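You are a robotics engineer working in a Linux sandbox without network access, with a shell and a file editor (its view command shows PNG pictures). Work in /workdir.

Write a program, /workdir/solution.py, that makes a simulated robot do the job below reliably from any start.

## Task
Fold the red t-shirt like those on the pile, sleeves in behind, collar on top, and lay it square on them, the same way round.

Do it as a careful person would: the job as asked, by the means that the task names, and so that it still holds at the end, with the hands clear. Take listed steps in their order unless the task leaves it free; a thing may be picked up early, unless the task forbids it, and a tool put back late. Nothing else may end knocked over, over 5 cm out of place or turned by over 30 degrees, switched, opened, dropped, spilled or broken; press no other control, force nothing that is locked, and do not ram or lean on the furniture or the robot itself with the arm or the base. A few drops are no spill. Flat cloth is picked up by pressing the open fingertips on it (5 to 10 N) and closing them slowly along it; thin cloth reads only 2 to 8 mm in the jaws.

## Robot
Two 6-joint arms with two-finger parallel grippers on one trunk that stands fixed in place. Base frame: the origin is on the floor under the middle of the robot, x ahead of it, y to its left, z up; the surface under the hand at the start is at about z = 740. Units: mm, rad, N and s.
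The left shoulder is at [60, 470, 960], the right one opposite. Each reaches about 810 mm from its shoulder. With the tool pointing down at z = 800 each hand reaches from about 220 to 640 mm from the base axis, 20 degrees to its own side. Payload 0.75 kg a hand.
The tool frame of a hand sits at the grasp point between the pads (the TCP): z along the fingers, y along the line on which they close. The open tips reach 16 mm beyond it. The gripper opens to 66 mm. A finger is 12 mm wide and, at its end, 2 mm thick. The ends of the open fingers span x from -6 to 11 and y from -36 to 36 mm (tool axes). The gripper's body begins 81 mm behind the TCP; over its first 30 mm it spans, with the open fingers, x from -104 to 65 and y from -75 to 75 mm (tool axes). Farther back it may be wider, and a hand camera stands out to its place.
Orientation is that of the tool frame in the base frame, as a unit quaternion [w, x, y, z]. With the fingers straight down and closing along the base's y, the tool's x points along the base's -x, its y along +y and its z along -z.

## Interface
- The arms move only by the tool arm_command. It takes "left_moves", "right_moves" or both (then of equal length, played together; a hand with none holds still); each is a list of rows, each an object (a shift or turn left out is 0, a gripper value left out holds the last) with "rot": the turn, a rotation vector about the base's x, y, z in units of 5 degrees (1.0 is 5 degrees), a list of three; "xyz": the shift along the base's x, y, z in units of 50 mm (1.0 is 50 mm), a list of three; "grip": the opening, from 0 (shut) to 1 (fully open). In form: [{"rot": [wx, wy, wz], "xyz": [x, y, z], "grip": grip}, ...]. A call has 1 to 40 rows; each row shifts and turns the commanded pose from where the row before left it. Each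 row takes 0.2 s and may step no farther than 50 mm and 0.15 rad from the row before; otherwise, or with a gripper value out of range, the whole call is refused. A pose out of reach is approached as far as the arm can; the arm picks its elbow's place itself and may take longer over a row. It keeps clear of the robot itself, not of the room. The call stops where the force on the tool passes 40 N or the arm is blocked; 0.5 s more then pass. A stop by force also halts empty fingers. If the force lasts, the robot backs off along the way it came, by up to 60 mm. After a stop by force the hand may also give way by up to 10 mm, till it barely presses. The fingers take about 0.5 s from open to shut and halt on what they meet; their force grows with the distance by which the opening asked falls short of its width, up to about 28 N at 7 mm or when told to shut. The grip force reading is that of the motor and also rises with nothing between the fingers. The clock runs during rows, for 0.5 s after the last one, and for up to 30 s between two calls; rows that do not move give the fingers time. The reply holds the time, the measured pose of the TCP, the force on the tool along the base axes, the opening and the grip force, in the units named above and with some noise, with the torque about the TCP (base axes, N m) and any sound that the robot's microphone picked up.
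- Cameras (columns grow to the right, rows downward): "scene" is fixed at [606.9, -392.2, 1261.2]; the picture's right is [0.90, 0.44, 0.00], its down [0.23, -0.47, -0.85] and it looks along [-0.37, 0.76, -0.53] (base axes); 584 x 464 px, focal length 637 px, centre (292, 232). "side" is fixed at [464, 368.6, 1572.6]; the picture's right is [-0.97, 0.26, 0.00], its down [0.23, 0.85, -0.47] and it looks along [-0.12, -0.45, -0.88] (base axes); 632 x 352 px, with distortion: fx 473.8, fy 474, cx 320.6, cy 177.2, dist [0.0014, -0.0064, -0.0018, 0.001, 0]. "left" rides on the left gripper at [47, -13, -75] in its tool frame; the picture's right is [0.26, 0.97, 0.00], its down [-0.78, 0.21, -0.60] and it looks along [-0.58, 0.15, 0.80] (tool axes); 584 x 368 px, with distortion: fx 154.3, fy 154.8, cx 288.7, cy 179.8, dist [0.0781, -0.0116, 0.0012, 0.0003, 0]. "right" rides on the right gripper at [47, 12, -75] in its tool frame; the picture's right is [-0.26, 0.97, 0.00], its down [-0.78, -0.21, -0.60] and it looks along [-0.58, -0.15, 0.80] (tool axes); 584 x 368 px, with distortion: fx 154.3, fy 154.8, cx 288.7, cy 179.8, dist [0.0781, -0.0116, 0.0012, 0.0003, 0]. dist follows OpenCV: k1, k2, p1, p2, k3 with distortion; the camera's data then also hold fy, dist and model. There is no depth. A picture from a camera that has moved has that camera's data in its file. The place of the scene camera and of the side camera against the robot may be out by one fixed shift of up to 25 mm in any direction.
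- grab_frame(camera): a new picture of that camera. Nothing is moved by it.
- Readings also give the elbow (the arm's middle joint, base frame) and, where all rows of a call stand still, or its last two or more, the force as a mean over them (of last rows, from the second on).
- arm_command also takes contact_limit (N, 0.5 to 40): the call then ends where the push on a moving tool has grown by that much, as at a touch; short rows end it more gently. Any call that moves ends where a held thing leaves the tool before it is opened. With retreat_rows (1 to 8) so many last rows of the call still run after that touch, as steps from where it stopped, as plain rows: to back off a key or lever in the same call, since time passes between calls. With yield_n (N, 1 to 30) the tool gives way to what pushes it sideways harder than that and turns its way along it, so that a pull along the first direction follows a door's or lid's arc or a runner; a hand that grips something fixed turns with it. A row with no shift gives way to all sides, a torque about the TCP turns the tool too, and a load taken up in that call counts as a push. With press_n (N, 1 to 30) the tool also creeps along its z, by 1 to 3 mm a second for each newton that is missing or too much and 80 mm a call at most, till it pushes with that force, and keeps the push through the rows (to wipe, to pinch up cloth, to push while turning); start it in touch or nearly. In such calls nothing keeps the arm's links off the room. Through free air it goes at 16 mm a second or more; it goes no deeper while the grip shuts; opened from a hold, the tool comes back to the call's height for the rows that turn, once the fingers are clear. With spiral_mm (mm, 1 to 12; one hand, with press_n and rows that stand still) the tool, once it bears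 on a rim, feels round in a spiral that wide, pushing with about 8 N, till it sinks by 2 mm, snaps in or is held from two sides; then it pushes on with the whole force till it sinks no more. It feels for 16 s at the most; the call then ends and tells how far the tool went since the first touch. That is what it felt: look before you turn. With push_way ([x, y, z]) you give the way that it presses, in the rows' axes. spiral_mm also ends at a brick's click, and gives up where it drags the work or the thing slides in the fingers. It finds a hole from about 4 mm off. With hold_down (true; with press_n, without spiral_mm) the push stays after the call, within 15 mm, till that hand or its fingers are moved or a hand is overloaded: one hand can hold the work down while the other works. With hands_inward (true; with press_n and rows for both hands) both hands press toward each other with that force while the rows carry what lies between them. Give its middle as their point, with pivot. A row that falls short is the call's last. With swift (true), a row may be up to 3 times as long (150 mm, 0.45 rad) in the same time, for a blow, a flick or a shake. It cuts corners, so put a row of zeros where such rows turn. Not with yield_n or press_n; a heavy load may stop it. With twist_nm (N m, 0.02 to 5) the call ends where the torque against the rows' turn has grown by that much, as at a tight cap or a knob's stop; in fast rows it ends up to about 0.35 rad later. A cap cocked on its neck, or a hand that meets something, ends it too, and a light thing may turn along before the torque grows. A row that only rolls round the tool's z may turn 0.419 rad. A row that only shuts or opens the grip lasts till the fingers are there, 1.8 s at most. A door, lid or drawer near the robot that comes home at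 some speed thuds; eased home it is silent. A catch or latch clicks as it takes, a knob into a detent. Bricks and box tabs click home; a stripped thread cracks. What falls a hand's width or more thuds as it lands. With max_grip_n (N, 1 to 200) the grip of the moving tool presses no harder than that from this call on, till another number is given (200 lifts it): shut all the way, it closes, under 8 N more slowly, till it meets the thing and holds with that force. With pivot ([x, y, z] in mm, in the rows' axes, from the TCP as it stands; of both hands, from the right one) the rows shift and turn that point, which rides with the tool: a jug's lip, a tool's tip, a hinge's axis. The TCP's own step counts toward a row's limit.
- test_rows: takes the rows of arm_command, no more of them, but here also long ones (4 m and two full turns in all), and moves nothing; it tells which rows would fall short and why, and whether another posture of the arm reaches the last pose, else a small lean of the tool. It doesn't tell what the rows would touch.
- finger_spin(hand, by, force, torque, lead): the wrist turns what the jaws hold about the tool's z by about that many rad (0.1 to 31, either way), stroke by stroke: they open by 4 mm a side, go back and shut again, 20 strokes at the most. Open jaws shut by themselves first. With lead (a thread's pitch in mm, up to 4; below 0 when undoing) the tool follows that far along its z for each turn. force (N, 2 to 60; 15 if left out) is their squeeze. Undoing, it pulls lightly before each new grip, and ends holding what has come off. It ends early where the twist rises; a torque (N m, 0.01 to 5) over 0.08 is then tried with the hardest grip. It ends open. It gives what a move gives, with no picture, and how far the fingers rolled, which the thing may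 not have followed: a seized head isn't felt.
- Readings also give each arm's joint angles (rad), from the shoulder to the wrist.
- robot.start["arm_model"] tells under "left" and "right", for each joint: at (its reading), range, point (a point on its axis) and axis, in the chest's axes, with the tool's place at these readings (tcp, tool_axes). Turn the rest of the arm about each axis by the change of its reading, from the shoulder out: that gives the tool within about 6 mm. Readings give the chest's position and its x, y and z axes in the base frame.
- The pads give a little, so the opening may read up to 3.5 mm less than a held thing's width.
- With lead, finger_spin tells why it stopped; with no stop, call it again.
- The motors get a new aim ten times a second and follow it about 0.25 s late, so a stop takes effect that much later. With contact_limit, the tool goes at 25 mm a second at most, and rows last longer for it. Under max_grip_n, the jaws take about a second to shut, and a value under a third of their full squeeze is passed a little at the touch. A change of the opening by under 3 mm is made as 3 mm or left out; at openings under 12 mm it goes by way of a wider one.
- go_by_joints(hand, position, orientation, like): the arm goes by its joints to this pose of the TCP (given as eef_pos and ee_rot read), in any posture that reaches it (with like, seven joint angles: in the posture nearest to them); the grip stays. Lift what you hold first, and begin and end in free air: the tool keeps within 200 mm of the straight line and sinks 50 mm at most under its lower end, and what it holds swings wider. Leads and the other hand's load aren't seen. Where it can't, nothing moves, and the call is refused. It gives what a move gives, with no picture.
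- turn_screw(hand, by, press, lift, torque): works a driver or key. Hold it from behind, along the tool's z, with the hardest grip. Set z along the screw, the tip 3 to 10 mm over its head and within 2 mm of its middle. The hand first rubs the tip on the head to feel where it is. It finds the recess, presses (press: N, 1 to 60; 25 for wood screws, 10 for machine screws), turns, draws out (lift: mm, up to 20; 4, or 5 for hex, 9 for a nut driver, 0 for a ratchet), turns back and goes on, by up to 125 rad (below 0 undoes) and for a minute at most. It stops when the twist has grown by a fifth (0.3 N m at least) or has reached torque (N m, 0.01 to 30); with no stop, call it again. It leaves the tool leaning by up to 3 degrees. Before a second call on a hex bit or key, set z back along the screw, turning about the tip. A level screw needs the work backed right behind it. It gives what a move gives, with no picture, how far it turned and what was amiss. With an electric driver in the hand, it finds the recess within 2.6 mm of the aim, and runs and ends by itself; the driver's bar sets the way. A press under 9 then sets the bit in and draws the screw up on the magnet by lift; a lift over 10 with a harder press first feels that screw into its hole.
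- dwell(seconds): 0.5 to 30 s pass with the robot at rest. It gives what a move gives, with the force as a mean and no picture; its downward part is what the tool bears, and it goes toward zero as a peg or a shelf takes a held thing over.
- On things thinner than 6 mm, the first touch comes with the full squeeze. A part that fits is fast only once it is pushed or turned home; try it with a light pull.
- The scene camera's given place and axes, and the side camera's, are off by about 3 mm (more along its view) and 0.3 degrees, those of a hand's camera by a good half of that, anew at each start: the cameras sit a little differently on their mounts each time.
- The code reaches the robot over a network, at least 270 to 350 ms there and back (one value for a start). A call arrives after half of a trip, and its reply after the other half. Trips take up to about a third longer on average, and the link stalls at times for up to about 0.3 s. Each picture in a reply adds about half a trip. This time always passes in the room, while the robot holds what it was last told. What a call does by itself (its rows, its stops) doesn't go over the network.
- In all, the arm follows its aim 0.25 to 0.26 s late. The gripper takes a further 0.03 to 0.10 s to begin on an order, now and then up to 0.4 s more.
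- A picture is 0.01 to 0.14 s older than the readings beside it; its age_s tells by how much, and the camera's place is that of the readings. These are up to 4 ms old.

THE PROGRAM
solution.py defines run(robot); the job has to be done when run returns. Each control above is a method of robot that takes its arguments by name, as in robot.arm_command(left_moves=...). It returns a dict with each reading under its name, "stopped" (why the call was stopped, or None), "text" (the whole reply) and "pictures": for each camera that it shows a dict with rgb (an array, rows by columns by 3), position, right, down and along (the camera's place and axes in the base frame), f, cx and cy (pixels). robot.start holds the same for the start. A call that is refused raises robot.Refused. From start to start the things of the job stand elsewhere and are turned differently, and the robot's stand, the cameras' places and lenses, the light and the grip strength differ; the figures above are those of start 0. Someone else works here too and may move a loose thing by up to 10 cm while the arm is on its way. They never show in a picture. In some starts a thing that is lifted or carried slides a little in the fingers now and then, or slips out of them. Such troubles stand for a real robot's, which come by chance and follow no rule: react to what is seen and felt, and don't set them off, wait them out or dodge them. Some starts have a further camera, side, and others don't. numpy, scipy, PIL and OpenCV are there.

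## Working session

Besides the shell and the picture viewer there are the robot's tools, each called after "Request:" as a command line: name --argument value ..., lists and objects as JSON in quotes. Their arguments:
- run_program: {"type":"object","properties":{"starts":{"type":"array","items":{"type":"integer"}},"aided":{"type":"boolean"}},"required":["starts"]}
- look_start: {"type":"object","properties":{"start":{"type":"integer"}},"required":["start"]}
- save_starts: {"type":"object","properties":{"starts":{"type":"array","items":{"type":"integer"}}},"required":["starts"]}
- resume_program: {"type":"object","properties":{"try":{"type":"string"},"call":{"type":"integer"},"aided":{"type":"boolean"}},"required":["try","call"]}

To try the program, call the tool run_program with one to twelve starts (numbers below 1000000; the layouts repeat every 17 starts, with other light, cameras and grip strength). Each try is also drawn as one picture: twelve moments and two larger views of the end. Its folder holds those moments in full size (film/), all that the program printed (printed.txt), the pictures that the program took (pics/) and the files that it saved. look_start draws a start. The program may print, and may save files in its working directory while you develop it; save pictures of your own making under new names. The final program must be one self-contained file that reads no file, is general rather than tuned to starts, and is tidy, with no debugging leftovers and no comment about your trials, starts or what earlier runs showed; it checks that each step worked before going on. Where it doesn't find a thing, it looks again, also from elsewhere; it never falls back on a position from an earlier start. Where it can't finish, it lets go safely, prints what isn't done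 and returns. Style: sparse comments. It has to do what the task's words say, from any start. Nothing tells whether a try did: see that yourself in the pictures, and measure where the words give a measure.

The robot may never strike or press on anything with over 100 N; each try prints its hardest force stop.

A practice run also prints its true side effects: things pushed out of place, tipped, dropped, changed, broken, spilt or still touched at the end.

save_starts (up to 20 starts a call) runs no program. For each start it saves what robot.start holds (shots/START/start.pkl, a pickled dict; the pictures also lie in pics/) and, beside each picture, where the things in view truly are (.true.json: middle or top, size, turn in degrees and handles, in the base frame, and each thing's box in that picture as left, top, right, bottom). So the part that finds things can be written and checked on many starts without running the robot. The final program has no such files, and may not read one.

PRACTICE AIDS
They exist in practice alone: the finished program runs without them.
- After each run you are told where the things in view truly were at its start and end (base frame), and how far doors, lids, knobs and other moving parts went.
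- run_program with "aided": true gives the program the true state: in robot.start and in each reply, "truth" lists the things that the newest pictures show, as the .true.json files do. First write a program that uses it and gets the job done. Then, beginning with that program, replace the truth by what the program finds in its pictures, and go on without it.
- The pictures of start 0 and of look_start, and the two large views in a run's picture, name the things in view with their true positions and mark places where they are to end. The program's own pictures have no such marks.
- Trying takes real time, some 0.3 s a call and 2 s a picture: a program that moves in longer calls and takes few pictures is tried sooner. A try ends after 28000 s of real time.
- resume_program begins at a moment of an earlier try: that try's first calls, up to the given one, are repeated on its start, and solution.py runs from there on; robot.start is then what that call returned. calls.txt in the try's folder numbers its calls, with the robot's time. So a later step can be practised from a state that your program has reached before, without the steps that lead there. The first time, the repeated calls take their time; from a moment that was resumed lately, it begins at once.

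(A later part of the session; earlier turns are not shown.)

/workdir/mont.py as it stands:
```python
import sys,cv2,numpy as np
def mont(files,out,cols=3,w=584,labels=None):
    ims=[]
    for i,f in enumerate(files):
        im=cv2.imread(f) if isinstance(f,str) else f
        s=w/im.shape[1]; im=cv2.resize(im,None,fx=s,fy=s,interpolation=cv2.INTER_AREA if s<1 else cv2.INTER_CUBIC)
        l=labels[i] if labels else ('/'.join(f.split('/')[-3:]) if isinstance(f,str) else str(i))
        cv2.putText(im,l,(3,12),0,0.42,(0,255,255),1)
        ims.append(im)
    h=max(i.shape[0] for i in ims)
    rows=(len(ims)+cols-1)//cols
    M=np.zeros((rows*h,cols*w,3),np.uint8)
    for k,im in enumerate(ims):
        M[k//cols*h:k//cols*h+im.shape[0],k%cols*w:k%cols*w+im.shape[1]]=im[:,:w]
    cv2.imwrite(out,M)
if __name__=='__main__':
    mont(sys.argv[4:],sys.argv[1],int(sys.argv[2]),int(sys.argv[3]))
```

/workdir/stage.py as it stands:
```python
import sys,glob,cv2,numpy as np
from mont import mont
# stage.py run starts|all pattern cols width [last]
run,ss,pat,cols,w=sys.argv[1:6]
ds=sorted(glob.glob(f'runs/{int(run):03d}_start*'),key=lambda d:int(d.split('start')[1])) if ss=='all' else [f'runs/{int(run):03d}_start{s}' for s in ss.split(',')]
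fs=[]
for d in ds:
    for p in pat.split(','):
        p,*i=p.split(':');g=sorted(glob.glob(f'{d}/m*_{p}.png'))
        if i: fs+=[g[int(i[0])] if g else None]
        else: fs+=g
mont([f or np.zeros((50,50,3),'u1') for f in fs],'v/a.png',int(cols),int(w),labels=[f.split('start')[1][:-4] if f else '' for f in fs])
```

View /workdir/v/a.png

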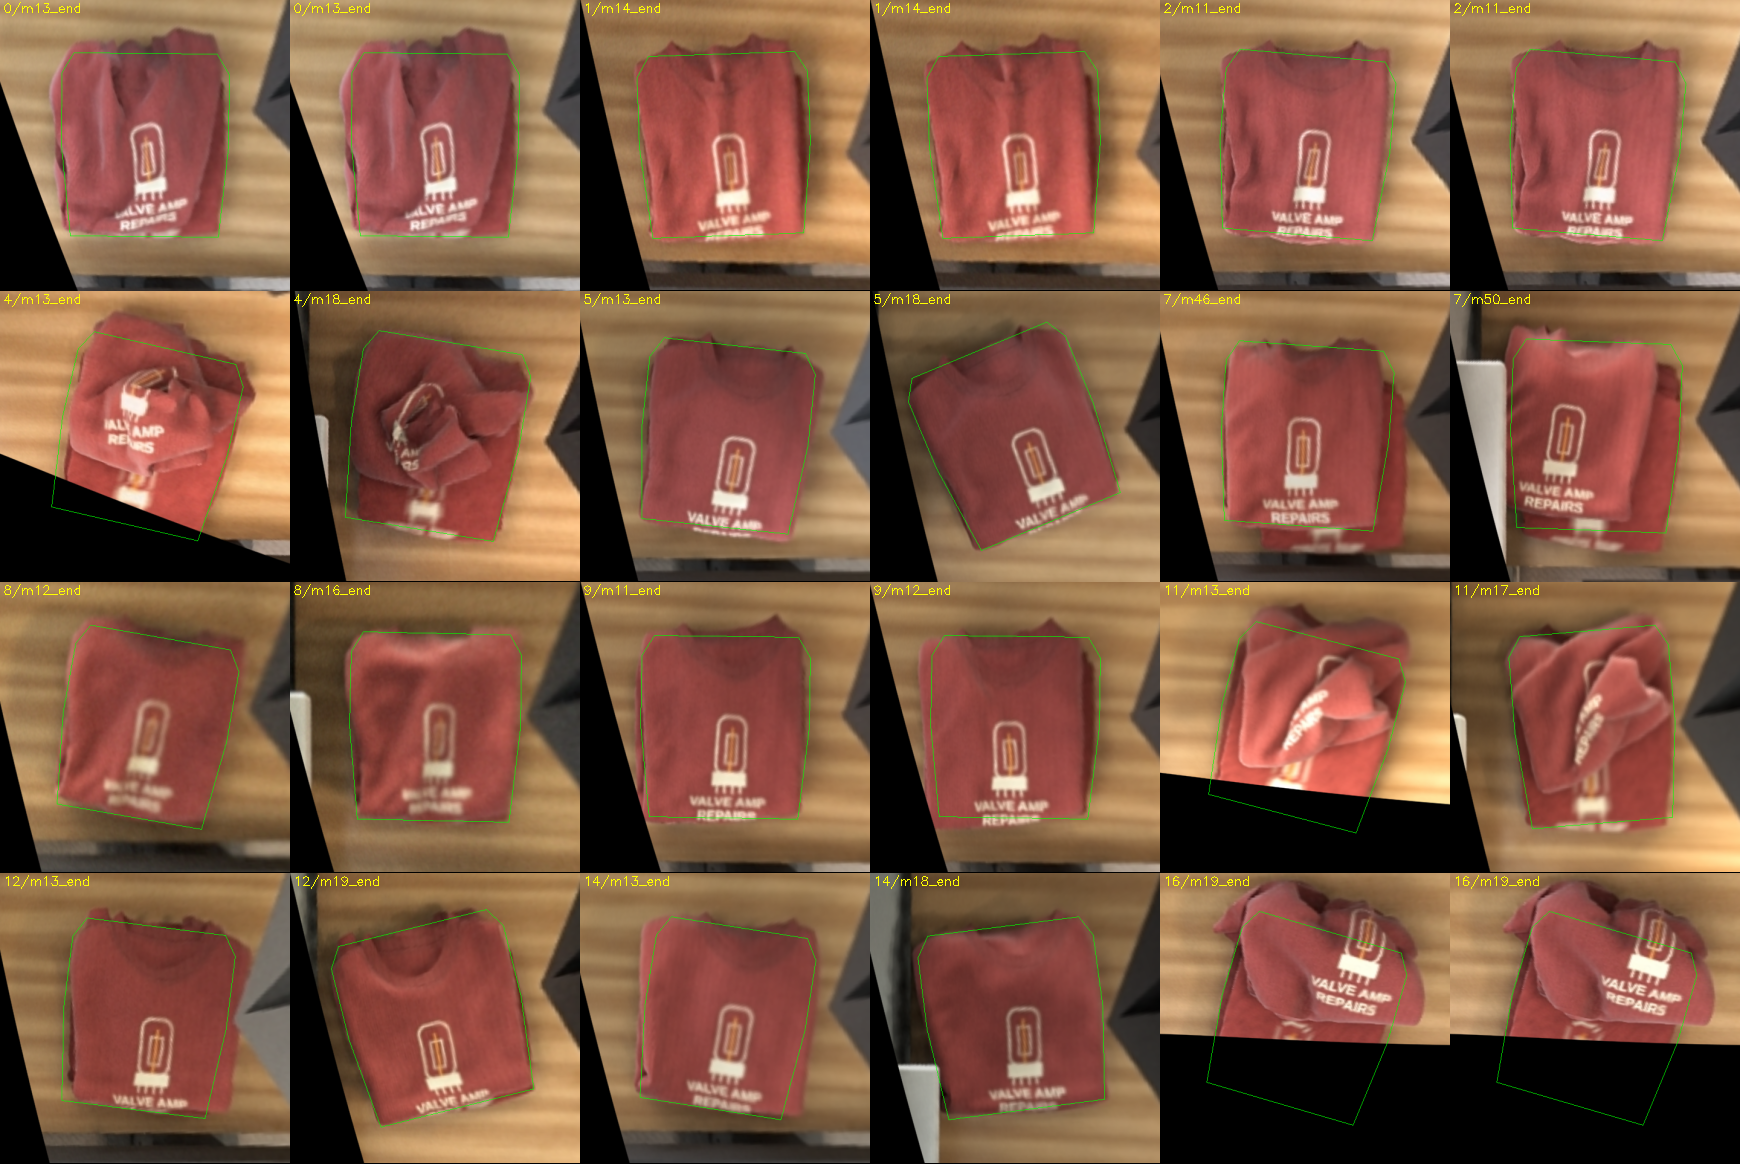

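```bash
cd /workdir; python3 oc.py 22 | cut -c1-230; for n in 4 11 16 8; do echo == $n; grep -A3 "fold_onto" runs/022_start$n/log.txt | grep -v TRUTH | cut -c1-250; done
```

```text
== 0 
   ! NOT DONE the pile is not back in its place
   f2   hem   55 -31 slv   35 -16 near  111  -95 =206 far  104  -79 =183
   end  hem   67  -5 slv   24  14 near  108  -45 =153 far   95  -90 =185 | u near -94 -91 far 116 139 hem 105 97 neck 140,18 top 97 zmin 22 pile [-103. -372.  -16.] [16.5  8.2 -2.8 -3. ] stray 0.0
== 1 
   ! NOT DONE the pile is not back in its place
   f2   hem   34 -26 slv   55 -57 near   96  -95 =191 far  101  -84 =185
   end  hem   64 -38 slv   64  14 near  101  -82 =183 far  107  -83 =190 | u near -106 -113 far 108 119 hem 122 115 neck 126,12 top 77 zmin 49 pile [ -59. -386.   -7.] [11.5 -4.9  4.8 -3.1] stray 6.5
== 2 flush:0
   ! NOT DONE the pile is not back in its place
   f2   hem   49 -26 slv   54 -63 near  111  -95 =206 far   94  -89 =183
   end  hem   67 -32 slv   55  -1 near   94  -87 =181 far  109  -93 =202 | u near -112 -114 far 102 124 hem 105 104 neck 120,-1 top 80 zmin 47 pile [ -15. -395.  -11.] [ 7.5 -3.6  6.7 -5.6] stray 0.0
== 4 pats:(70,5,-70)
   f2   hem   46 -17 slv   -2 -83 near  111  -76 =187 far   74 -106 =180
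   end  hem   61 -20 slv   11  21 near   98  -50 =148 far  109  -90 =199 | u near -35 -18 far 128 126 hem 136 92 neck 133,-42 top 144 zmin 2 pile [ -86. -376.  -11.] None stray 0.0
   end2 hem  459 373 slv  409 421 near  471  330 =141 far  500  308 =192 | u near -76 -37 far 100 117 hem 109 74 neck 120,362 top 132 zmin 2 pile [ -86. -376.  -11.] [ 3.4  0.8  4.2 -1.6] stray 0.0
== 5 
   f2   hem   39 -61 slv   25 -67 near  104  -95 =199 far   93 -104 =197
   end  hem   50 -31 slv   33  -5 near  103  -84 =187 far   91 -110 =201 | u near -108 -119 far 117 99 hem 119 102 neck 116,-12 top 80 zmin 47 pile [-152. -368.  -26.] [ 3.2 -6.4  6.3  8.6] stray 0.0
   end2 hem  488 411 slv  438 407 near  422  252 =170 far  523  338 =185 | u near -42 44 far 157 243 hem 180 206 neck 209,433 top 80 zmin 49 pile [-152. -368.  -26.] [ 2.2 -3.1  0.4 -1.9] stray 0.0
== 7 dragn:10
   !   shove        t=178.8 real=1094 stopped in row 5 (left hand): the force on the tool passed its limit at 57 N (the readings are from after the stop); the commanded pose i
   !   shove        t=245.5 real=1205 stopped in row 5 (left hand): the force on the tool passed its limit at 40 N (the readings are from after the stop); the commanded pose i
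   !   shove        t=291.7 real=1269 stopped in row 6 (left hand): the force on the tool passed its limit at 44 N (the readings are from after the stop); the commanded pose i
   !   draw_out     t=324.7 real=1319 stopped in row 6 (left hand): the force on the tool passed its limit at 40 N (the readings are from after the stop); the commanded pose i
   !   shove        t=358.8 real=1374 stopped in row 6 (left hand): the force on the tool passed its limit at 52 N (the readings are from after the stop); the commanded pose i
   !   shove        t=405.6 real=1440 stopped in row 6 (left hand): the force on the tool passed its limit at 54 N (the readings are from after the stop); the commanded pose i
   !   shove        t=452.9 real=1513 stopped in row 6 (left hand): the force on the tool passed its limit at 49 N (the readings are from after the stop); the commanded pose i
   f2   hem   31 -27 slv   41 -59 near  105  -92 =197 far   93  -95 =188
   end  hem   57   5 slv   71 -11 near  130  -45 =175 far  115  -66 =181 | u near -61 -75 far 160 154 hem 141 142 neck 154,32 top 85 zmin 34 pile [-139. -421.    5.] [ 0.3 -2.7  7.7 38.1] stray 0.0
   end2 hem  474 422 slv  494 414 near  577  403 =174 far  529  350 =179 | u near 10 -29 far 230 195 hem 200 192 neck 207,449 top 79 zmin 29 pile [-139. -421.    5.] None stray 0.0
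== 8 
   f2   hem   40 -22 slv   38 -54 near  106  -91 =197 far  109  -95 =204
   end  hem   76   3 slv   22  -1 near   97  -92 =189 far  111  -93 =204 | u near -103 -95 far 114 137 hem 114 101 neck 130,3 top 82 zmin 42 pile [ -55. -371.  -13.] [ 9.6 -3.6  0.   5.8] stray 0.0
   end2 hem  464 388 slv  404 382 near  448  263 =185 far  498  291 =207 | u near -137 -99 far 75 126 hem 80 79 neck 107,393 top 81 zmin 40 pile [ -55. -371.  -13.] [ 2.1  0.7  1.4 -1.6] stray 0.0
== 9 pats:(70,5,-70),flush:0
   ! NOT DONE the pile is not back in its place
   f2   hem   45 -15 slv   45 -56 near  106  -93 =199 far   96  -93 =189
   end  hem   65 -17 slv   45  16 near  111  -86 =197 far  100  -94 =194 | u near -109 -105 far 115 116 hem 103 127 neck 124,-2 top 78 zmin 47 pile [ -19. -378.   -1.] [10.4  7.2  6.9 -4.8] stray 0.0
   end2 hem   85  -5 slv   62  34 near  116  -79 =195 far  122  -76 =198 | u near -121 -105 far 100 112 hem 96 123 neck 115,14 top 77 zmin 46 pile [ -19. -378.   -1.] [ 5.1 10.5 12.5 -4.5] stray 0.0
== 11 
   f2   hem   53 -24 slv   40 -39 near  113  -94 =207 far   99  -88 =187
   end  hem   71 -43 slv   28 -10 near   64  -95 =159 far  105  -85 =190 | u near -61 31 far 137 173 hem 136 147 neck 146,-4 top 134 zmin 15 pile [ -87. -363.  -26.] None stray 0.0
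   end2 hem  479 375 slv  427 393 near  411  287 =124 far  510  334 =176 | u near -101 45 far 74 165 hem 83 128 neck 117,410 top 133 zmin 2 pile [ -87. -363.  -26.] [ 4.6  0.1 12.5 -3.2] stray 0.0
== 12 pats:(70,5,-70)
   f2   hem   34 -28 slv   45 -65 near   96  -99 =195 far  106  -83 =189
   end  hem   76 -32 slv   23  14 near   80 -106 =186 far   98  -81 =179 | u near -110 -97 far 128 137 hem 135 142 neck 119,1 top 77 zmin 24 pile [-192. -366.  -17.] [ 8.5 -8.5 -0.9 31.6] stray 0.0
   end2 hem  534 426 slv  448 445 near  469  286 =183 far  551  377 =174 | u near -7 68 far 212 282 hem 226 270 neck 232,458 top 76 zmin 24 pile [-192. -365.  -17.] [ 3.1  1.5  0.  -1.1] stray 0.0
== 14 dragn:22
   f2   hem   86 -48 slv   41 -41 near  128 -108 =236 far  110  -74 =184
   end  hem   97 -14 slv   26   4 near  103 -106 =209 far  122  -89 =211 | u near -103 -101 far 105 129 hem 112 109 neck 123,-8 top 83 zmin 43 pile [-151. -410.  -11.] [ 5.5  7.1  1.9 12.4] stray 0.0
   end2 hem  554 444 slv  473 452 near  513  311 =202 far  578  376 =202 | u near -51 -2 far 147 218 hem 160 183 neck 194,456 top 80 zmin 38 pile [-151. -410.  -11.] [ 1.8  2.4  0.2 -1.9] stray 0.0
== 16 dragn:10
   !   shove        t=193.0 real=1347 stopped in row 6 (left hand): the force on the tool passed its limit at 43 N (the readings are from after the stop); the commanded pose i
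   ! NOT DONE the pile is not back in its place
   f2   hem  112 -21 slv   75 130 near  135  -97 =232 far  126  -95 =221
   end  hem   59 -44 slv  -13 123 near   77 -123 =200 far  126  -87 =213 | u near 14 42 far 129 164 hem 127 135 neck 172,-35 top 117 zmin 11 pile [-176. -378.  -15.] None stray 0.0
== 4
  fold_onto_pile t=230.9 real=1767  | l [ 496.7  196.2 1023.6] e[  0.7  -6.2 -20.4] Fz 2.2 w 6.8 10.7 | r [ 473.4  104.2 1022. ] e[ -1.1  -4.6 -22. ] Fz -3.8 w 4.0 32.7
  fold_onto_pile t=233.5 real=1823  | l [375.1 229.6 967.1] e[118.8 -27.9 133.1] Fz 1.0 w 6.8 11.0 | r [370.2 130.2 972.2] e[135.4 -33.7 138.2] Fz -2.5 w 4.0 33.3
  let_go       t=235.5 real=1860  | l [372.3 230.5 966.3] e[116.  -27.  131.3] Fz -1.9 w 25.9 0.0 | r [369.9 130.5 975.4] e[135.1 -33.4 140.4] Fz 0.3 w 25.9 0.0
  let_go       t=237.0 real=1872  | l [ 373.   230.4 1023.9] e[116.7 -27.1 118.9] Fz -3.2 w 25.9 0.0 | r [ 369.4  129.8 1028.3] e[134.6 -34.1 123.3] Fz -0.9 w 25.9 0.1
  shoot        t=241.5 real=1877  | l [ 403.7  200.3 1191.5] e[99.5 -5.  26.5] Fz -3.5 w 0.0 25.7 | r [ 461.7 -100.7 1161. ] e[ 61.7 149.3  31. ] Fz -0.3 w 0.0 25.3
== 11
  fold_onto_pile t=227.2 real=1532  | l [ 493.   198.2 1024.1] e[  0.1  -2.6 -19.9] Fz 1.1 w 6.8 5.4 | r [ 469.6  107.4 1029.3] e[  1.   -0.5 -14.7] Fz -2.9 w 7.0 6.3
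  fold_onto_pile t=230.0 real=1581  | l [371.3 230.5 973.3] e[116.4 -32.6 139.3] Fz 1.6 w 7.0 5.5 | r [381.9 134.6 986.6] e[151.3 -35.7 152.6] Fz -4.6 w 7.4 7.9
  let_go       t=231.7 real=1628  | l [369.  233.3 971.3] e[114.1 -29.8 136.3] Fz -2.2 w 26.1 0.0 | r [388.7 130.6 987.1] e[158.1 -39.7 152.1] Fz -1.1 w 26.3 0.1
  let_go       t=233.1 real=1639  | l [ 368.7  233.4 1026.4] e[113.8 -29.7 121.4] Fz -3.6 w 26.1 0.0 | r [ 387.6  130.8 1041.6] e[157.  -39.5 136.6] Fz -0.8 w 26.3 0.0
  shoot        t=236.7 real=1644  | l [ 391.6  206.9 1172.8] e[90.8 -1.7  7.8] Fz -5.1 w 26.1 0.0 | r [ 472.2  -76.8 1157.9] e[ 72.2 173.2  27.9] Fz -2.5 w 26.3 0.2
== 16
  fold_onto_pile t=301.6 real=1779  | l [ 489.3  186.7 1021.2] e[ -1.1  -5.5 -22.8] Fz 2.0 w 6.3 7.4 | r [ 460.8   99.  1027.3] e[ -2.5  -1.1 -16.7] Fz -2.8 w 6.4 6.2 stops so far: 1, the hardest at 43 N
  fold_onto_pile t=304.3 real=1830  | l [409.9 211.6 988.8] e[155.5 -50.1 154.8] Fz 1.6 w 6.9 8.3 | r [406.4 119.8 999.3] e[179.1 -49.9 165.3] Fz -4.3 w 6.9 6.8 stops so far: 1, the hardest at 43 N
  let_go       t=306.6 real=1866  | l [408.  216.1 985.4] e[153.6 -45.6 150.4] Fz -0.6 w 25.6 0.1 | r [413.7 116.1 996.1] e[186.4 -53.6 161.1] Fz 0.1 w 25.6 0.0 stops so far: 1, the hardest at 43 N
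  let_go       t=308.3 real=1876  | l [ 408.2  216.2 1042.2] e[153.8 -45.5 137.2] Fz -2.7 w 25.6 0.0 | r [ 414.3  114.9 1052.6] e[187.  -54.8 147.6] Fz -0.7 w 25.6 0.0 stops so far: 1, the hardest at 43 N
  shoot        t=311.9 real=1881  | l [ 429.9  190.7 1178.8] e[131.8 -14.3  13.8] Fz -6.7 w 25.6 0.0 | r [ 493.1  -75.7 1157.5] e[ 93.1 174.3  27.5] Fz -1.2 w 25.6 0.0 stops so far: 1, the hardest at 43 N
== 8
  fold_onto_pile t=209.7 real=1504  | l [ 509.7  208.9 1022.5] e[  6.2  -3.2 -21.5] Fz 1.1 w 6.6 9.5 | r [ 489.5  114.2 1026.9] e[  2.5  -3.4 -17.1] Fz -2.3 w 6.2 17.7
  fold_onto_pile t=213.1 real=1567  | l [287.9 250.2 877.8] e[26.7 -4.4 43.8] Fz 4.1 w 6.6 10.3 | r [287.3 152.1 903.4] e[42.7 -7.9 69.4] Fz -3.8 w 6.2 17.5
  let_go       t=214.9 real=1617  | l [285.4 250.4 875.3] e[24.2 -4.2 40.3] Fz 2.0 w 25.4 0.1 | r [290.7 150.9 906.8] e[46.1 -9.1 71.8] Fz -0.1 w 26.1 0.1
  let_go       t=216.4 real=1620  | l [282.2 252.7 924.8] e[21.  -1.9 19.8] Fz -3.0 w 25.4 0.1 | r [292.1 152.2 958. ] e[47.5 -7.8 53. ] Fz 0.2 w 26.1 0.1
  shoot        t=223.3 real=1627  | l [ 335.5  201.5 1190. ] e[22.9 -5.1 25. ] Fz -2.4 w 0.0 26.1 | r [ 452.1 -258.9 1191.1] e[52.1 -8.9 61.1] Fz 2.7 w 0.0 24.1
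```

```bash
cd /workdir; for n in 7 16 5 12; do echo == $n; grep "^PILE\|^PUSHED\|HOME\|NOT\|draw_out\|stopped" runs/022_start$n/log.txt | grep -v pinch| sed 's/table.*//' | cut -c1-210 | head -48; done
```

```text
== 7
PILE [452.4 573.7  -3.3 224.9 207. ] [0.96, 0.96] truth {'top': [450.0, 574.0, -2.0], 'bot': [459.0, 576.0, -4.0]}
PILE [453.3 574.6  -3.2 223.8 207.4] [0.95, 0.97] truth {'top': [450.0, 574.0, -2.0], 'bot': [459.0, 576.0, -4.0]}
  draw_out     t=129.7 real=1029  | l [450.4 517.4 793.5] e[ 0.1 -2.3  3.5] Fz 11.6 w 65.9 0.0
  draw_out     t=135.7 real=1037  | l [447.9 391.2 779.6] e[ -2.4   6.1 -10.4] Fz 11.9 w 65.9 0.0
  draw_out     t=137.3 real=1040  | l [440.9 387.5 837. ] e[ -7.   -3.7 -22.6] Fz -3.5 w 65.9 0.1
PILE [452.5 464.5  -7.5 224.8 214.9] [0.95, 0.96] truth {'top': [448.0, 454.0, -7.0], 'bot': [459.0, 574.0, -4.0]}
PUSHED [455.1 484.3  -7.5]
PILE [455.6 487.3  -6.3 227.  206.1] [0.96, 0.97] truth {'top': [450.0, 481.0, -7.0], 'bot': [459.0, 575.0, -4.0]}
PUSHED [371.2 491.7  -3. ]
PILE [367.2 499.6   1.4 227.9 208.3] [0.96, 0.96] truth {'top': [356.0, 493.0, 1.0], 'bot': [384.0, 595.0, -8.0]}
  shove        t=178.8 real=1094 stopped in row 5 (left hand): the force on the tool passed its limit at 57 N (the readings are from after the stop); the commanded pose is now the measured one | l [371.6 646.2 
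PUSHED [355. 182.  -3.]
PILE [598.2 -62.1  -2.5 230.2 202.7] [0.01, 0.0] truth {}
PILE [369.6 499.    1.1 223.1 210.6] [0.98, 0.98] truth {}
PILE [366.6 502.4   1.3 227.3 213.8] [0.96, 0.96] truth {'top': [356.0, 493.0, 1.0], 'bot': [384.0, 595.0, -8.0]}
  draw_out     t=211.5 real=1147  | l [368.3 446.8 789.3] e[ 0.5 -0.6 -0.7] Fz 3.1 w 65.9 0.1 stops so far: 1, the hardest at 57 N
  draw_out     t=216.3 real=1158  | l [366.3 389.  779.9] e[ -1.5   4.  -10.1] Fz 12.0 w 65.9 0.0 stops so far: 1, the hardest at 57 N
  draw_out     t=218.0 real=1161  | l [357.8 387.5 844.1] e[ -8.5  -1.5 -15.8] Fz -4.3 w 65.9 0.1 stops so far: 1, the hardest at 57 N
PILE [357.7 438.8   1.3 221.5 203.6] [0.97, 0.97] truth {'top': [350.0, 433.0, 1.0], 'bot': [384.0, 594.0, -9.0]}
PUSHED [357.2 458.8   1.3]
PILE [355.4 466.7   1.7 225.1 206. ] [0.96, 0.96] truth {'top': [346.0, 461.0, 2.0], 'bot': [384.0, 594.0, -9.0]}
  shove        t=245.5 real=1205 stopped in row 5 (left hand): the force on the tool passed its limit at 40 N (the readings are from after the stop); the commanded pose is now the measured one | l [357.5 595.9 
PUSHED [355. 182.  -3.]
PILE [368.5 455.2  -2.5 226.2 204.9] [0.21, 0.93] truth {}
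PILE [364.7 455.5  -2.3 219.8 205.6] [0.98, 0.97] truth {'top': [353.0, 451.0, -2.0], 'bot': [389.0, 583.0, -7.0]}
PILE [362.5 458.6  -2.5 225.6 208.2] [0.97, 0.95] truth {'top': [353.0, 451.0, -2.0], 'bot': [389.0, 583.0, -7.0]}
PUSHED [363.4 478.6  -2.5]
PILE [365.  486.7  -1.6 232.6 215.1] [0.95, 0.94] truth {'top': [351.0, 476.0, -2.0], 'bot': [389.0, 583.0, -7.0]}
  shove        t=291.7 real=1269 stopped in row 6 (left hand): the force on the tool passed its limit at 44 N (the readings are from after the stop); the commanded pose is now the measured one | l [377.9 628.2 
PUSHED [355. 182.  -3.]
PILE [593.7 -61.7  -1.7 230.2 202.4] [0.01, 0.0] truth {}
PILE [377.8 566.4 -11.2 231.4 206.5] [0.98, 0.95] truth {}
PILE [375.  585.9  -7.3 235.1 205.4] [0.95, 0.93] truth {'top': [351.0, 476.0, -2.0], 'bot': [389.0, 583.0, -7.0]}
  draw_out     t=324.7 real=1319 stopped in row 6 (left hand): the force on the tool passed its limit at 40 N (the readings are from after the stop); the commanded pose is now the measured one | l [370.2 531.7 
  draw_out     t=330.9 real=1332  | l [370.7 392.5 792.7] e[2.7 7.1 2.7] Fz 13.1 w 65.9 0.1 stops so far: 4, the hardest at 57 N
  draw_out     t=332.5 real=1335  | l [365.1 388.4 856.6] e[ -5.6  -4.1 -16.1] Fz -3.8 w 65.9 0.1 stops so far: 4, the hardest at 57 N
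PILE [357.9 336.3   2.5 225.7 197.3] [0.97, 0.97] truth {'top': [349.0, 330.0, 2.0], 'bot': [384.0, 442.0, -5.0]}
PUSHED [357.  356.3   2.5]
PILE [357.4 357.8   4.1 234.6 196.3] [0.96, 0.95] truth {'top': [344.0, 353.0, 3.0], 'bot': [384.0, 443.0, -5.0]}
  shove        t=358.8 real=1374 stopped in row 6 (left hand): the force on the tool passed its limit at 52 N (the readings are from after the stop); the commanded pose is now the measured one | l [349.3 502.4 
PUSHED [355. 182.  -3.]
PILE [347.4 355.3   4.1 223.7 195.4] [0.69, 0.97] truth {'top': [344.0, 353.0, 3.0]}
PILE [347.5 354.4   3.7 222.3 194.2] [0.98, 0.98] truth {'top': [344.0, 353.0, 3.0], 'bot': [383.0, 443.0, -5.0]}
PILE [356.1 358.1   4.2 233.3 197.1] [0.96, 0.96] truth {'top': [344.0, 353.0, 3.0], 'bot': [383.0, 443.0, -5.0]}
PUSHED [354.6 378.1   4.2]
PILE [347.1 372.7   3.9 230.  203.6] [0.97, 0.98] truth {'top': [338.0, 375.0, 5.0], 'bot': [383.0, 445.0, -5.0]}
  shove        t=405.6 real=1440 stopped in row 6 (left hand): the force on the tool passed its limit at 54 N (the readings are from after the stop); the commanded pose is now the measured one | l [338.8 517.8 
PUSHED [355. 182.  -3.]
== 16
PILE [497.3 561.5  -5.2 223.3 208.5] [0.96, 0.97] truth {'top': [500.0, 564.0, -4.0], 'bot': [509.0, 563.0, -6.0]}
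PILE [497.8 562.2  -5.2 223.5 209.2] [0.97, 0.97] truth {'top': [500.0, 564.0, -4.0], 'bot': [509.0, 563.0, -6.0]}
  draw_out     t=140.5 real=1270  | l [492.4 505.8 792.9] e[-0.4 -1.7  2.9] Fz 10.2 w 65.7 0.1
  draw_out     t=146.4 real=1281  | l [493.3 394.3 791.5] e[0.5 9.1 1.5] Fz 12.1 w 65.9 0.4
  draw_out     t=148.3 real=1284  | l [483.3 388.8 847.5] e[-10.   -5.5 -24. ] Fz -2.6 w 65.7 0.2
PILE [489.2 452.8   0.5 223.3 208.3] [0.96, 0.98] truth {'top': [490.0, 453.0, 2.0], 'bot': [499.0, 459.0, -1.0]}
PUSHED [489.  472.8   0.5]
PILE [495.7 470.5  -2.2 223.2 205.3] [0.96, 0.98] truth {'top': [497.0, 472.0, -2.0], 'bot': [502.0, 467.0, -2.0]}
PUSHED [370.5 477.   -3. ]
PILE [359.7 494.  -11.9 225.4 205.2] [0.96, 0.98] truth {'top': [362.0, 499.0, -12.0], 'bot': [368.0, 485.0, -11.0]}
  shove        t=193.0 real=1347 stopped in row 6 (left hand): the force on the tool passed its limit at 43 N (the readings are from after the stop); the commanded pose is now the measured one | l [396.3 632.  
PUSHED [355. 182.  -3.]
PILE [358.1 495.6 -10.2 229.  204.9] [0.1, 0.96] truth {}
PILE [358.6 495.6 -11.4 227.1 206.5] [0.97, 0.99] truth {'top': [362.0, 499.0, -12.0], 'bot': [368.0, 485.0, -11.0]}
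PILE [359.7 493.9 -11.7 225.8 204.9] [0.95, 0.98] truth {'top': [362.0, 499.0, -12.0], 'bot': [368.0, 485.0, -11.0]}
  draw_out     t=226.7 real=1402  | l [349.5 440.6 791.1] e[1.  0.6 1.1] Fz 18.7 w 65.9 0.1 stops so far: 1, the hardest at 43 N
  draw_out     t=231.4 real=1409  | l [345.7 390.8 791.4] e[-2.8  4.7  1.4] Fz 12.1 w 65.9 0.1 stops so far: 1, the hardest at 43 N
  draw_out     t=233.2 real=1411  | l [341.  388.1 857.9] e[ -4.7  -2.7 -13.5] Fz -3.5 w 65.9 0.1 stops so far: 1, the hardest at 43 N
PILE [352.9 445.2 -10.1 224.9 204.8] [0.96, 0.97] truth {'top': [355.0, 450.0, -10.0], 'bot': [361.0, 437.0, -10.0]}
PUSHED [356.4 464.9 -10.1]
PILE [360.9 463.2 -13.6 224.5 204.9] [0.96, 0.97] truth {'top': [363.0, 468.0, -14.0], 'bot': [369.0, 455.0, -13.0]}
PUSHED [355. 182.  -3.]
PILE [328.1 190.  -16.4 222.4 213.4] [0.94, 0.99] truth {'top': [324.0, 186.0, -19.0], 'bot': [336.0, 190.0, -17.0]}
PILE [373.2 180.5 -18.  230.1 210.7] [0.98, 0.98] truth {'top': [324.0, 186.0, -19.0], 'bot': [336.0, 190.0, -17.0]}
PUSHED [391.8 328.9 -14.9]
PILE [390.5 330.2 -32.5 245.4 199.9] [0.97, 0.98] truth {'top': [373.0, 341.0, -31.0], 'bot': [381.0, 337.0, -26.0]}
PUSHED [449.  452.3 -11.7]
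PILE [472.7 439.6 -19.6 243.3 204. ] [0.98, 0.98] truth {'top': [448.0, 449.0, -23.0], 'bot': [455.0, 434.0, -18.0]}
PUSHED [479.  454.6 -16.9]
PILE [482.6 454.  -19.7 242.7 203.7] [0.99, 0.97] truth {'top': [458.0, 463.0, -24.0], 'bot': [465.0, 450.0, -18.0]}
PUSHED [480.7 449.7 -20.4]
PILE [475.3 454.6 -23.3 246.1 201.7] [0.98, 0.98] truth {'top': [458.0, 464.0, -25.0], 'bot': [465.0, 450.0, -19.0]}
HOME [359.7 493.9 -11.7] [115.6 -39.3 -11.6]
NOT DONE the pile is not back in its place
== 5
PILE [499.8 553.9  18.8 221.6 209.5] [0.97, 0.98] truth {'top': [503.0, 555.0, 20.0], 'bot': [511.0, 567.0, 18.0]}
PILE [500.6 554.1  18.9 223.1 208.5] [0.97, 0.98] truth {'top': [503.0, 555.0, 20.0], 'bot': [511.0, 567.0, 18.0]}
  draw_out     t=135.3 real=1003  | l [520.5 501.2 794.2] e[ 2.1 -0.9  4.2] Fz 7.4 w 65.8 0.0
  draw_out     t=141.0 real=1014  | l [525.8 399.  790.8] e[ 7.4 11.   0.8] Fz 17.1 w 65.7 0.0
  draw_out     t=142.7 real=1018  | l [512.9 389.3 838.6] e[-12.9  -9.7 -32.2] Fz -3.5 w 66.0 0.0
PILE [496.9 449.8  17.6 223.9 207.9] [0.96, 0.98] truth {'top': [499.0, 449.0, 19.0], 'bot': [508.0, 462.0, 16.0]}
PUSHED [490.8 468.9  17.6]
PILE [487.3 470.1  21.2 224.9 207.1] [0.97, 0.97] truth {'top': [487.0, 473.0, 22.0], 'bot': [500.0, 476.0, 18.0]}
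PUSHED [377.8 436.1  -0.2]
PILE [363.7 433.8   1.5 223.2 207.2] [0.95, 1.0] truth {'top': [364.0, 439.0, 3.0], 'bot': [374.0, 435.0, 0.0]}
PUSHED [355. 182.  -3.]
PILE [353.4 192.5  -6.3 225.5 206.8] [0.98, 0.98] truth {'top': [351.0, 187.0, -6.0], 'bot': [366.0, 189.0, -6.0]}
PILE [350.3 193.2  -7.9 233.2 205.9] [0.98, 0.99] truth {'top': [351.0, 187.0, -6.0], 'bot': [366.0, 189.0, -6.0]}
PUSHED [416.8 382.2 -17.1]
PILE [399.8 389.4 -16.4 232.4 209. ] [0.98, 1.0] truth {'top': [401.0, 384.0, -14.0], 'bot': [413.0, 375.0, -14.0]}
PUSHED [487.8 549.1  18.9]
PILE [459.5 538.7  24.6 231.8 210.2] [0.98, 0.99] truth {'top': [465.0, 534.0, 27.0], 'bot': [476.0, 533.0, 26.0]}
PUSHED [499.9 555.8  18.9]
PILE [490.2 556.6  22.7 230.7 211. ] [0.98, 0.99] truth {'top': [495.0, 551.0, 26.0], 'bot': [499.0, 545.0, 25.0]}
HOME [500.6 554.1  18.9] [-10.4   2.5   3.8]
== 12
PILE [532.1 555.9   7.6 220.8 208.1] [0.97, 0.98] truth {'top': [533.0, 557.0, 9.0], 'bot': [545.0, 569.0, 6.0]}
PILE [532.9 555.8   7.5 220.9 207.8] [0.96, 0.99] truth {'top': [533.0, 557.0, 9.0], 'bot': [545.0, 569.0, 6.0]}
  draw_out     t=134.6 real=972  | l [543.  500.4 794.3] e[ 2.9 -0.9  4.3] Fz 6.2 w 65.7 0.0
  draw_out     t=140.3 real=983  | l [549.2 397.9 790.8] e[ 9.1 12.4  0.8] Fz 17.3 w 66.0 0.1
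  draw_out     t=141.9 real=986  | l [533.6 387.1 831.6] e[-15.6 -10.8 -39.2] Fz -3.3 w 66.0 0.1
PILE [531.2 453.    4.1 222.6 207.1] [0.96, 0.99] truth {'top': [531.0, 452.0, 5.0], 'bot': [545.0, 463.0, 3.0]}
PUSHED [529.8 473.    4.1]
PILE [526.7 470.8   6.6 224.5 206.6] [0.95, 0.98] truth {'top': [524.0, 477.0, 8.0], 'bot': [542.0, 479.0, 5.0]}
PUSHED [370.6 479.   -3. ]
PILE [358.8 474.2  -0.7 227.1 206.1] [0.95, 0.99] truth {'top': [354.0, 479.0, 1.0], 'bot': [368.0, 475.0, -3.0]}
PUSHED [355. 182.  -3.]
PILE [347.4 193.3  -7.2 228.6 203.3] [0.97, 0.99] truth {'top': [341.0, 191.0, -8.0], 'bot': [359.0, 192.0, -7.0]}
PILE [353.6 197.8  -5.6 234.5 210.5] [0.95, 0.99] truth {'top': [341.0, 192.0, -8.0], 'bot': [359.0, 192.0, -7.0]}
PUSHED [417.2 395.8 -28.5]
PILE [411.6 411.1 -23.  234.2 216.1] [0.96, 0.99] truth {'top': [398.0, 412.0, -24.0], 'bot': [414.0, 404.0, -23.0]}
PUSHED [514.6 553.4   7.5]
PILE [470.  554.9  18.9 231.9 216.9] [0.97, 0.99] truth {'top': [464.0, 543.0, 16.0], 'bot': [483.0, 544.0, 16.0]}
PUSHED [529.  575.9   7.5]
PILE [528.  583.2  14.  231.  219.9] [0.97, 0.99] truth {'top': [522.0, 571.0, 12.0], 'bot': [527.0, 564.0, 12.0]}
HOME [532.9 555.8   7.5] [-5.  27.4  6.5]
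```

```bash
cd /workdir; python3 stage.py 22 0,4,11,14,16,2 f2:0,f2:1,f2:2 6 300; grep "slide\|SHIRT" runs/022_start16/log.txt | cut -c1-200 | tail -14; grep "slide\|SHIRT" runs/022_start14/log.txt | cut -c1-200 | tail -10
```

```text
  slide        t=24.9 real=141  | l [336.  203.5 832.7] e[-2.5  3.8 -9.3] Fz -2.6 w 52.8 0.0 | r [507.5 -93.2 814.3] e[ -6.1  -1.5 -27.7] Fz -2.6 w 53.3 0.0
SHIRT look 0 [452.1  79.9  91.8   0.  100.  100.  100.  100.  100.  100. ] [0.99, 0.95, 0.0]  table [ 187.7  880.4 -194.3  742.3    0.1]
SHIRT look 1 [381.3  78.9  91.9   1.9  86.4  94.3  96.6 100.  100.  100. ] [0.99, 0.98, 0.0]  table [ 187.7  880.4 -194.3  742.3    0.1]
SHIRT look 2 [405.7  70.5  92.3   5.8  97.2 102.6 108.5  90.8  86.6  91.2] [0.99, 0.96, 0.0]  table [ 187.7  880.4 -194.3  742.3    0.1]
  slide        t=96.8 real=1043  | l [396.3 175.2 763.4] e[ 5.  -4.8 11.4] Fz 22.2 w 31.4 2.9 | r [412.  -47.7 758.4] e[1.4 1.7 6.4] Fz 8.4 w 33.0 0.8
  slide        t=101.5 real=1111  | l [566.5  13.7 764.1] e[ 1.1 -0.4 12.1] Fz 8.4 w 32.3 0.0 | r [342.1  21.4 758.2] e[ 6.7 -1.3  6.2] Fz 9.2 w 33.2 0.7
  slide        t=103.5 real=1135  | l [561.2  16.2 816.2] e[ -5.3   2.5 -37.9] Fz -0.9 w 32.5 0.0 | r [332.3  16.6 813.4] e[ -9.8  -4.8 -34.8] Fz -2.6 w 33.0 0.0
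SHIRT look 2 [452.1  14.6  -3.4   8.7 100.3  99.2 112.6  89.5  85.3  91.9] [0.98, 0.97, 0.0]  table [ 187.7  880.4 -194.3  742.3    0.1]
  slide        t=118.2 real=1167  | l [334.8  16.7 761.9] e[ 2.5 -5.   9.9] Fz 7.5 w 32.8 0.0 | r [552.    4.7 764.5] e[ 0.6  6.1 12.5] Fz 7.2 w 32.8 0.1
  slide        t=121.1 real=1222  | l [340.3 -75.5 761.6] e[ 5.3 -3.1  9.6] Fz 9.4 w 33.0 0.5 | r [553.4 -73.1 762. ] e[-1.6  8.6 10. ] Fz 6.5 w 32.6 0.0
  slide        t=123.0 real=1244  | l [334.5 -71.5 816.2] e[ -5.8   4.  -35.4] Fz -2.6 w 33.0 0.0 | r [548.4 -82.3 815.2] e[ -5.   -9.2 -36.8] Fz -3.0 w 33.0 0.1
SHIRT look 2 [455.8 -58.7  -0.5  12.5 125.9 127.4 133.5 100.7  97.7  96. ] [0.98, 0.97, 0.0]  table [ 187.7  880.4 -194.3  742.3    0.1]
SHIRT look 2 [452.9 -66.1  -0.7  15.8 132.8 134.6 144.9  94.5  90.4  88.5] [0.98, 0.97, 0.0]  table [ 187.7  880.4 -194.3  742.3    0.1]
SHIRT look 2 [451.2 -69.6  -0.4  18.1 141.7 137.2 147.9  90.6  87.   86.3] [0.95, 0.98, 1.75]  table [ 187.7  880.4 -194.3  742.3    0.1]
SHIRT look 2 [395.4  71.3  89.    4.1  95.3 100.2 107.2  95.2  90.8  79.9] [0.99, 0.97, 0.0]  table [ 184.8  877.  -194.7  742.4   -0.1]
  slide        t=103.5 real=971  | l [392.5 177.9 762.5] e[ 5.2 -3.5 10.5] Fz 18.6 w 33.1 1.0 | r [395.2 -48.1 758.6] e[1.9 0.6 6.6] Fz 8.0 w 33.1 0.2
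  slide        t=108.0 real=1069  | l [569.6  17.5 765.7] e[ 4.2  3.1 13.7] Fz 9.0 w 32.8 0.0 | r [338.4  22.  758.3] e[ 3.  -0.3  6.3] Fz 9.5 w 33.1 0.1
  slide        t=110.0 real=1097  | l [561.9  19.3 815. ] e[ -7.7   1.8 -40.7] Fz -2.3 w 33.1 0.1 | r [334.1  15.7 814.4] e[ -4.3  -6.3 -33.9] Fz -3.8 w 33.1 0.0
SHIRT look 2 [459.5   8.8  -0.7   6.6 107.6 101.8 105.2  95.3  84.6  85.2] [0.98, 0.97, 0.0]  table [ 184.8  877.  -194.7  742.4   -0.1]
  slide        t=124.5 real=1125  | l [342.5   5.1 759.6] e[ 3.  -5.2  7.6] Fz 7.9 w 32.8 0.1 | r [551.    1.9 768.4] e[ 1.7  4.1 16.4] Fz 9.9 w 32.8 0.1
  slide        t=127.2 real=1166  | l [343.  -72.9 760.4] e[ 8.  -0.8  8.4] Fz 9.9 w 33.1 0.9 | r [545.4 -72.  763.1] e[ 0.4  9.9 11.1] Fz 8.3 w 32.4 0.1
  slide        t=129.0 real=1199  | l [335.7 -69.3 816.6] e[ -7.3   3.6 -33.8] Fz -0.8 w 33.1 0.1 | r [541. -84. 817.] e[ -4.4 -12.  -36.1] Fz -3.1 w 33.1 0.0
SHIRT look 2 [459.3 -65.6  -3.6   8.7 127.5  98.2 112.9 105.1  94.4  75.5] [0.99, 0.94, 0.0]  table [ 184.8  877.  -194.7  742.4   -0.1]
SHIRT look 2 [457.1 -66.6  -3.5  11.  130.6  99.9 112.9 104.5  93.9  73.7] [0.98, 0.95, 0.0]  table [ 184.8  877.  -194.7  742.4   -0.1]
```

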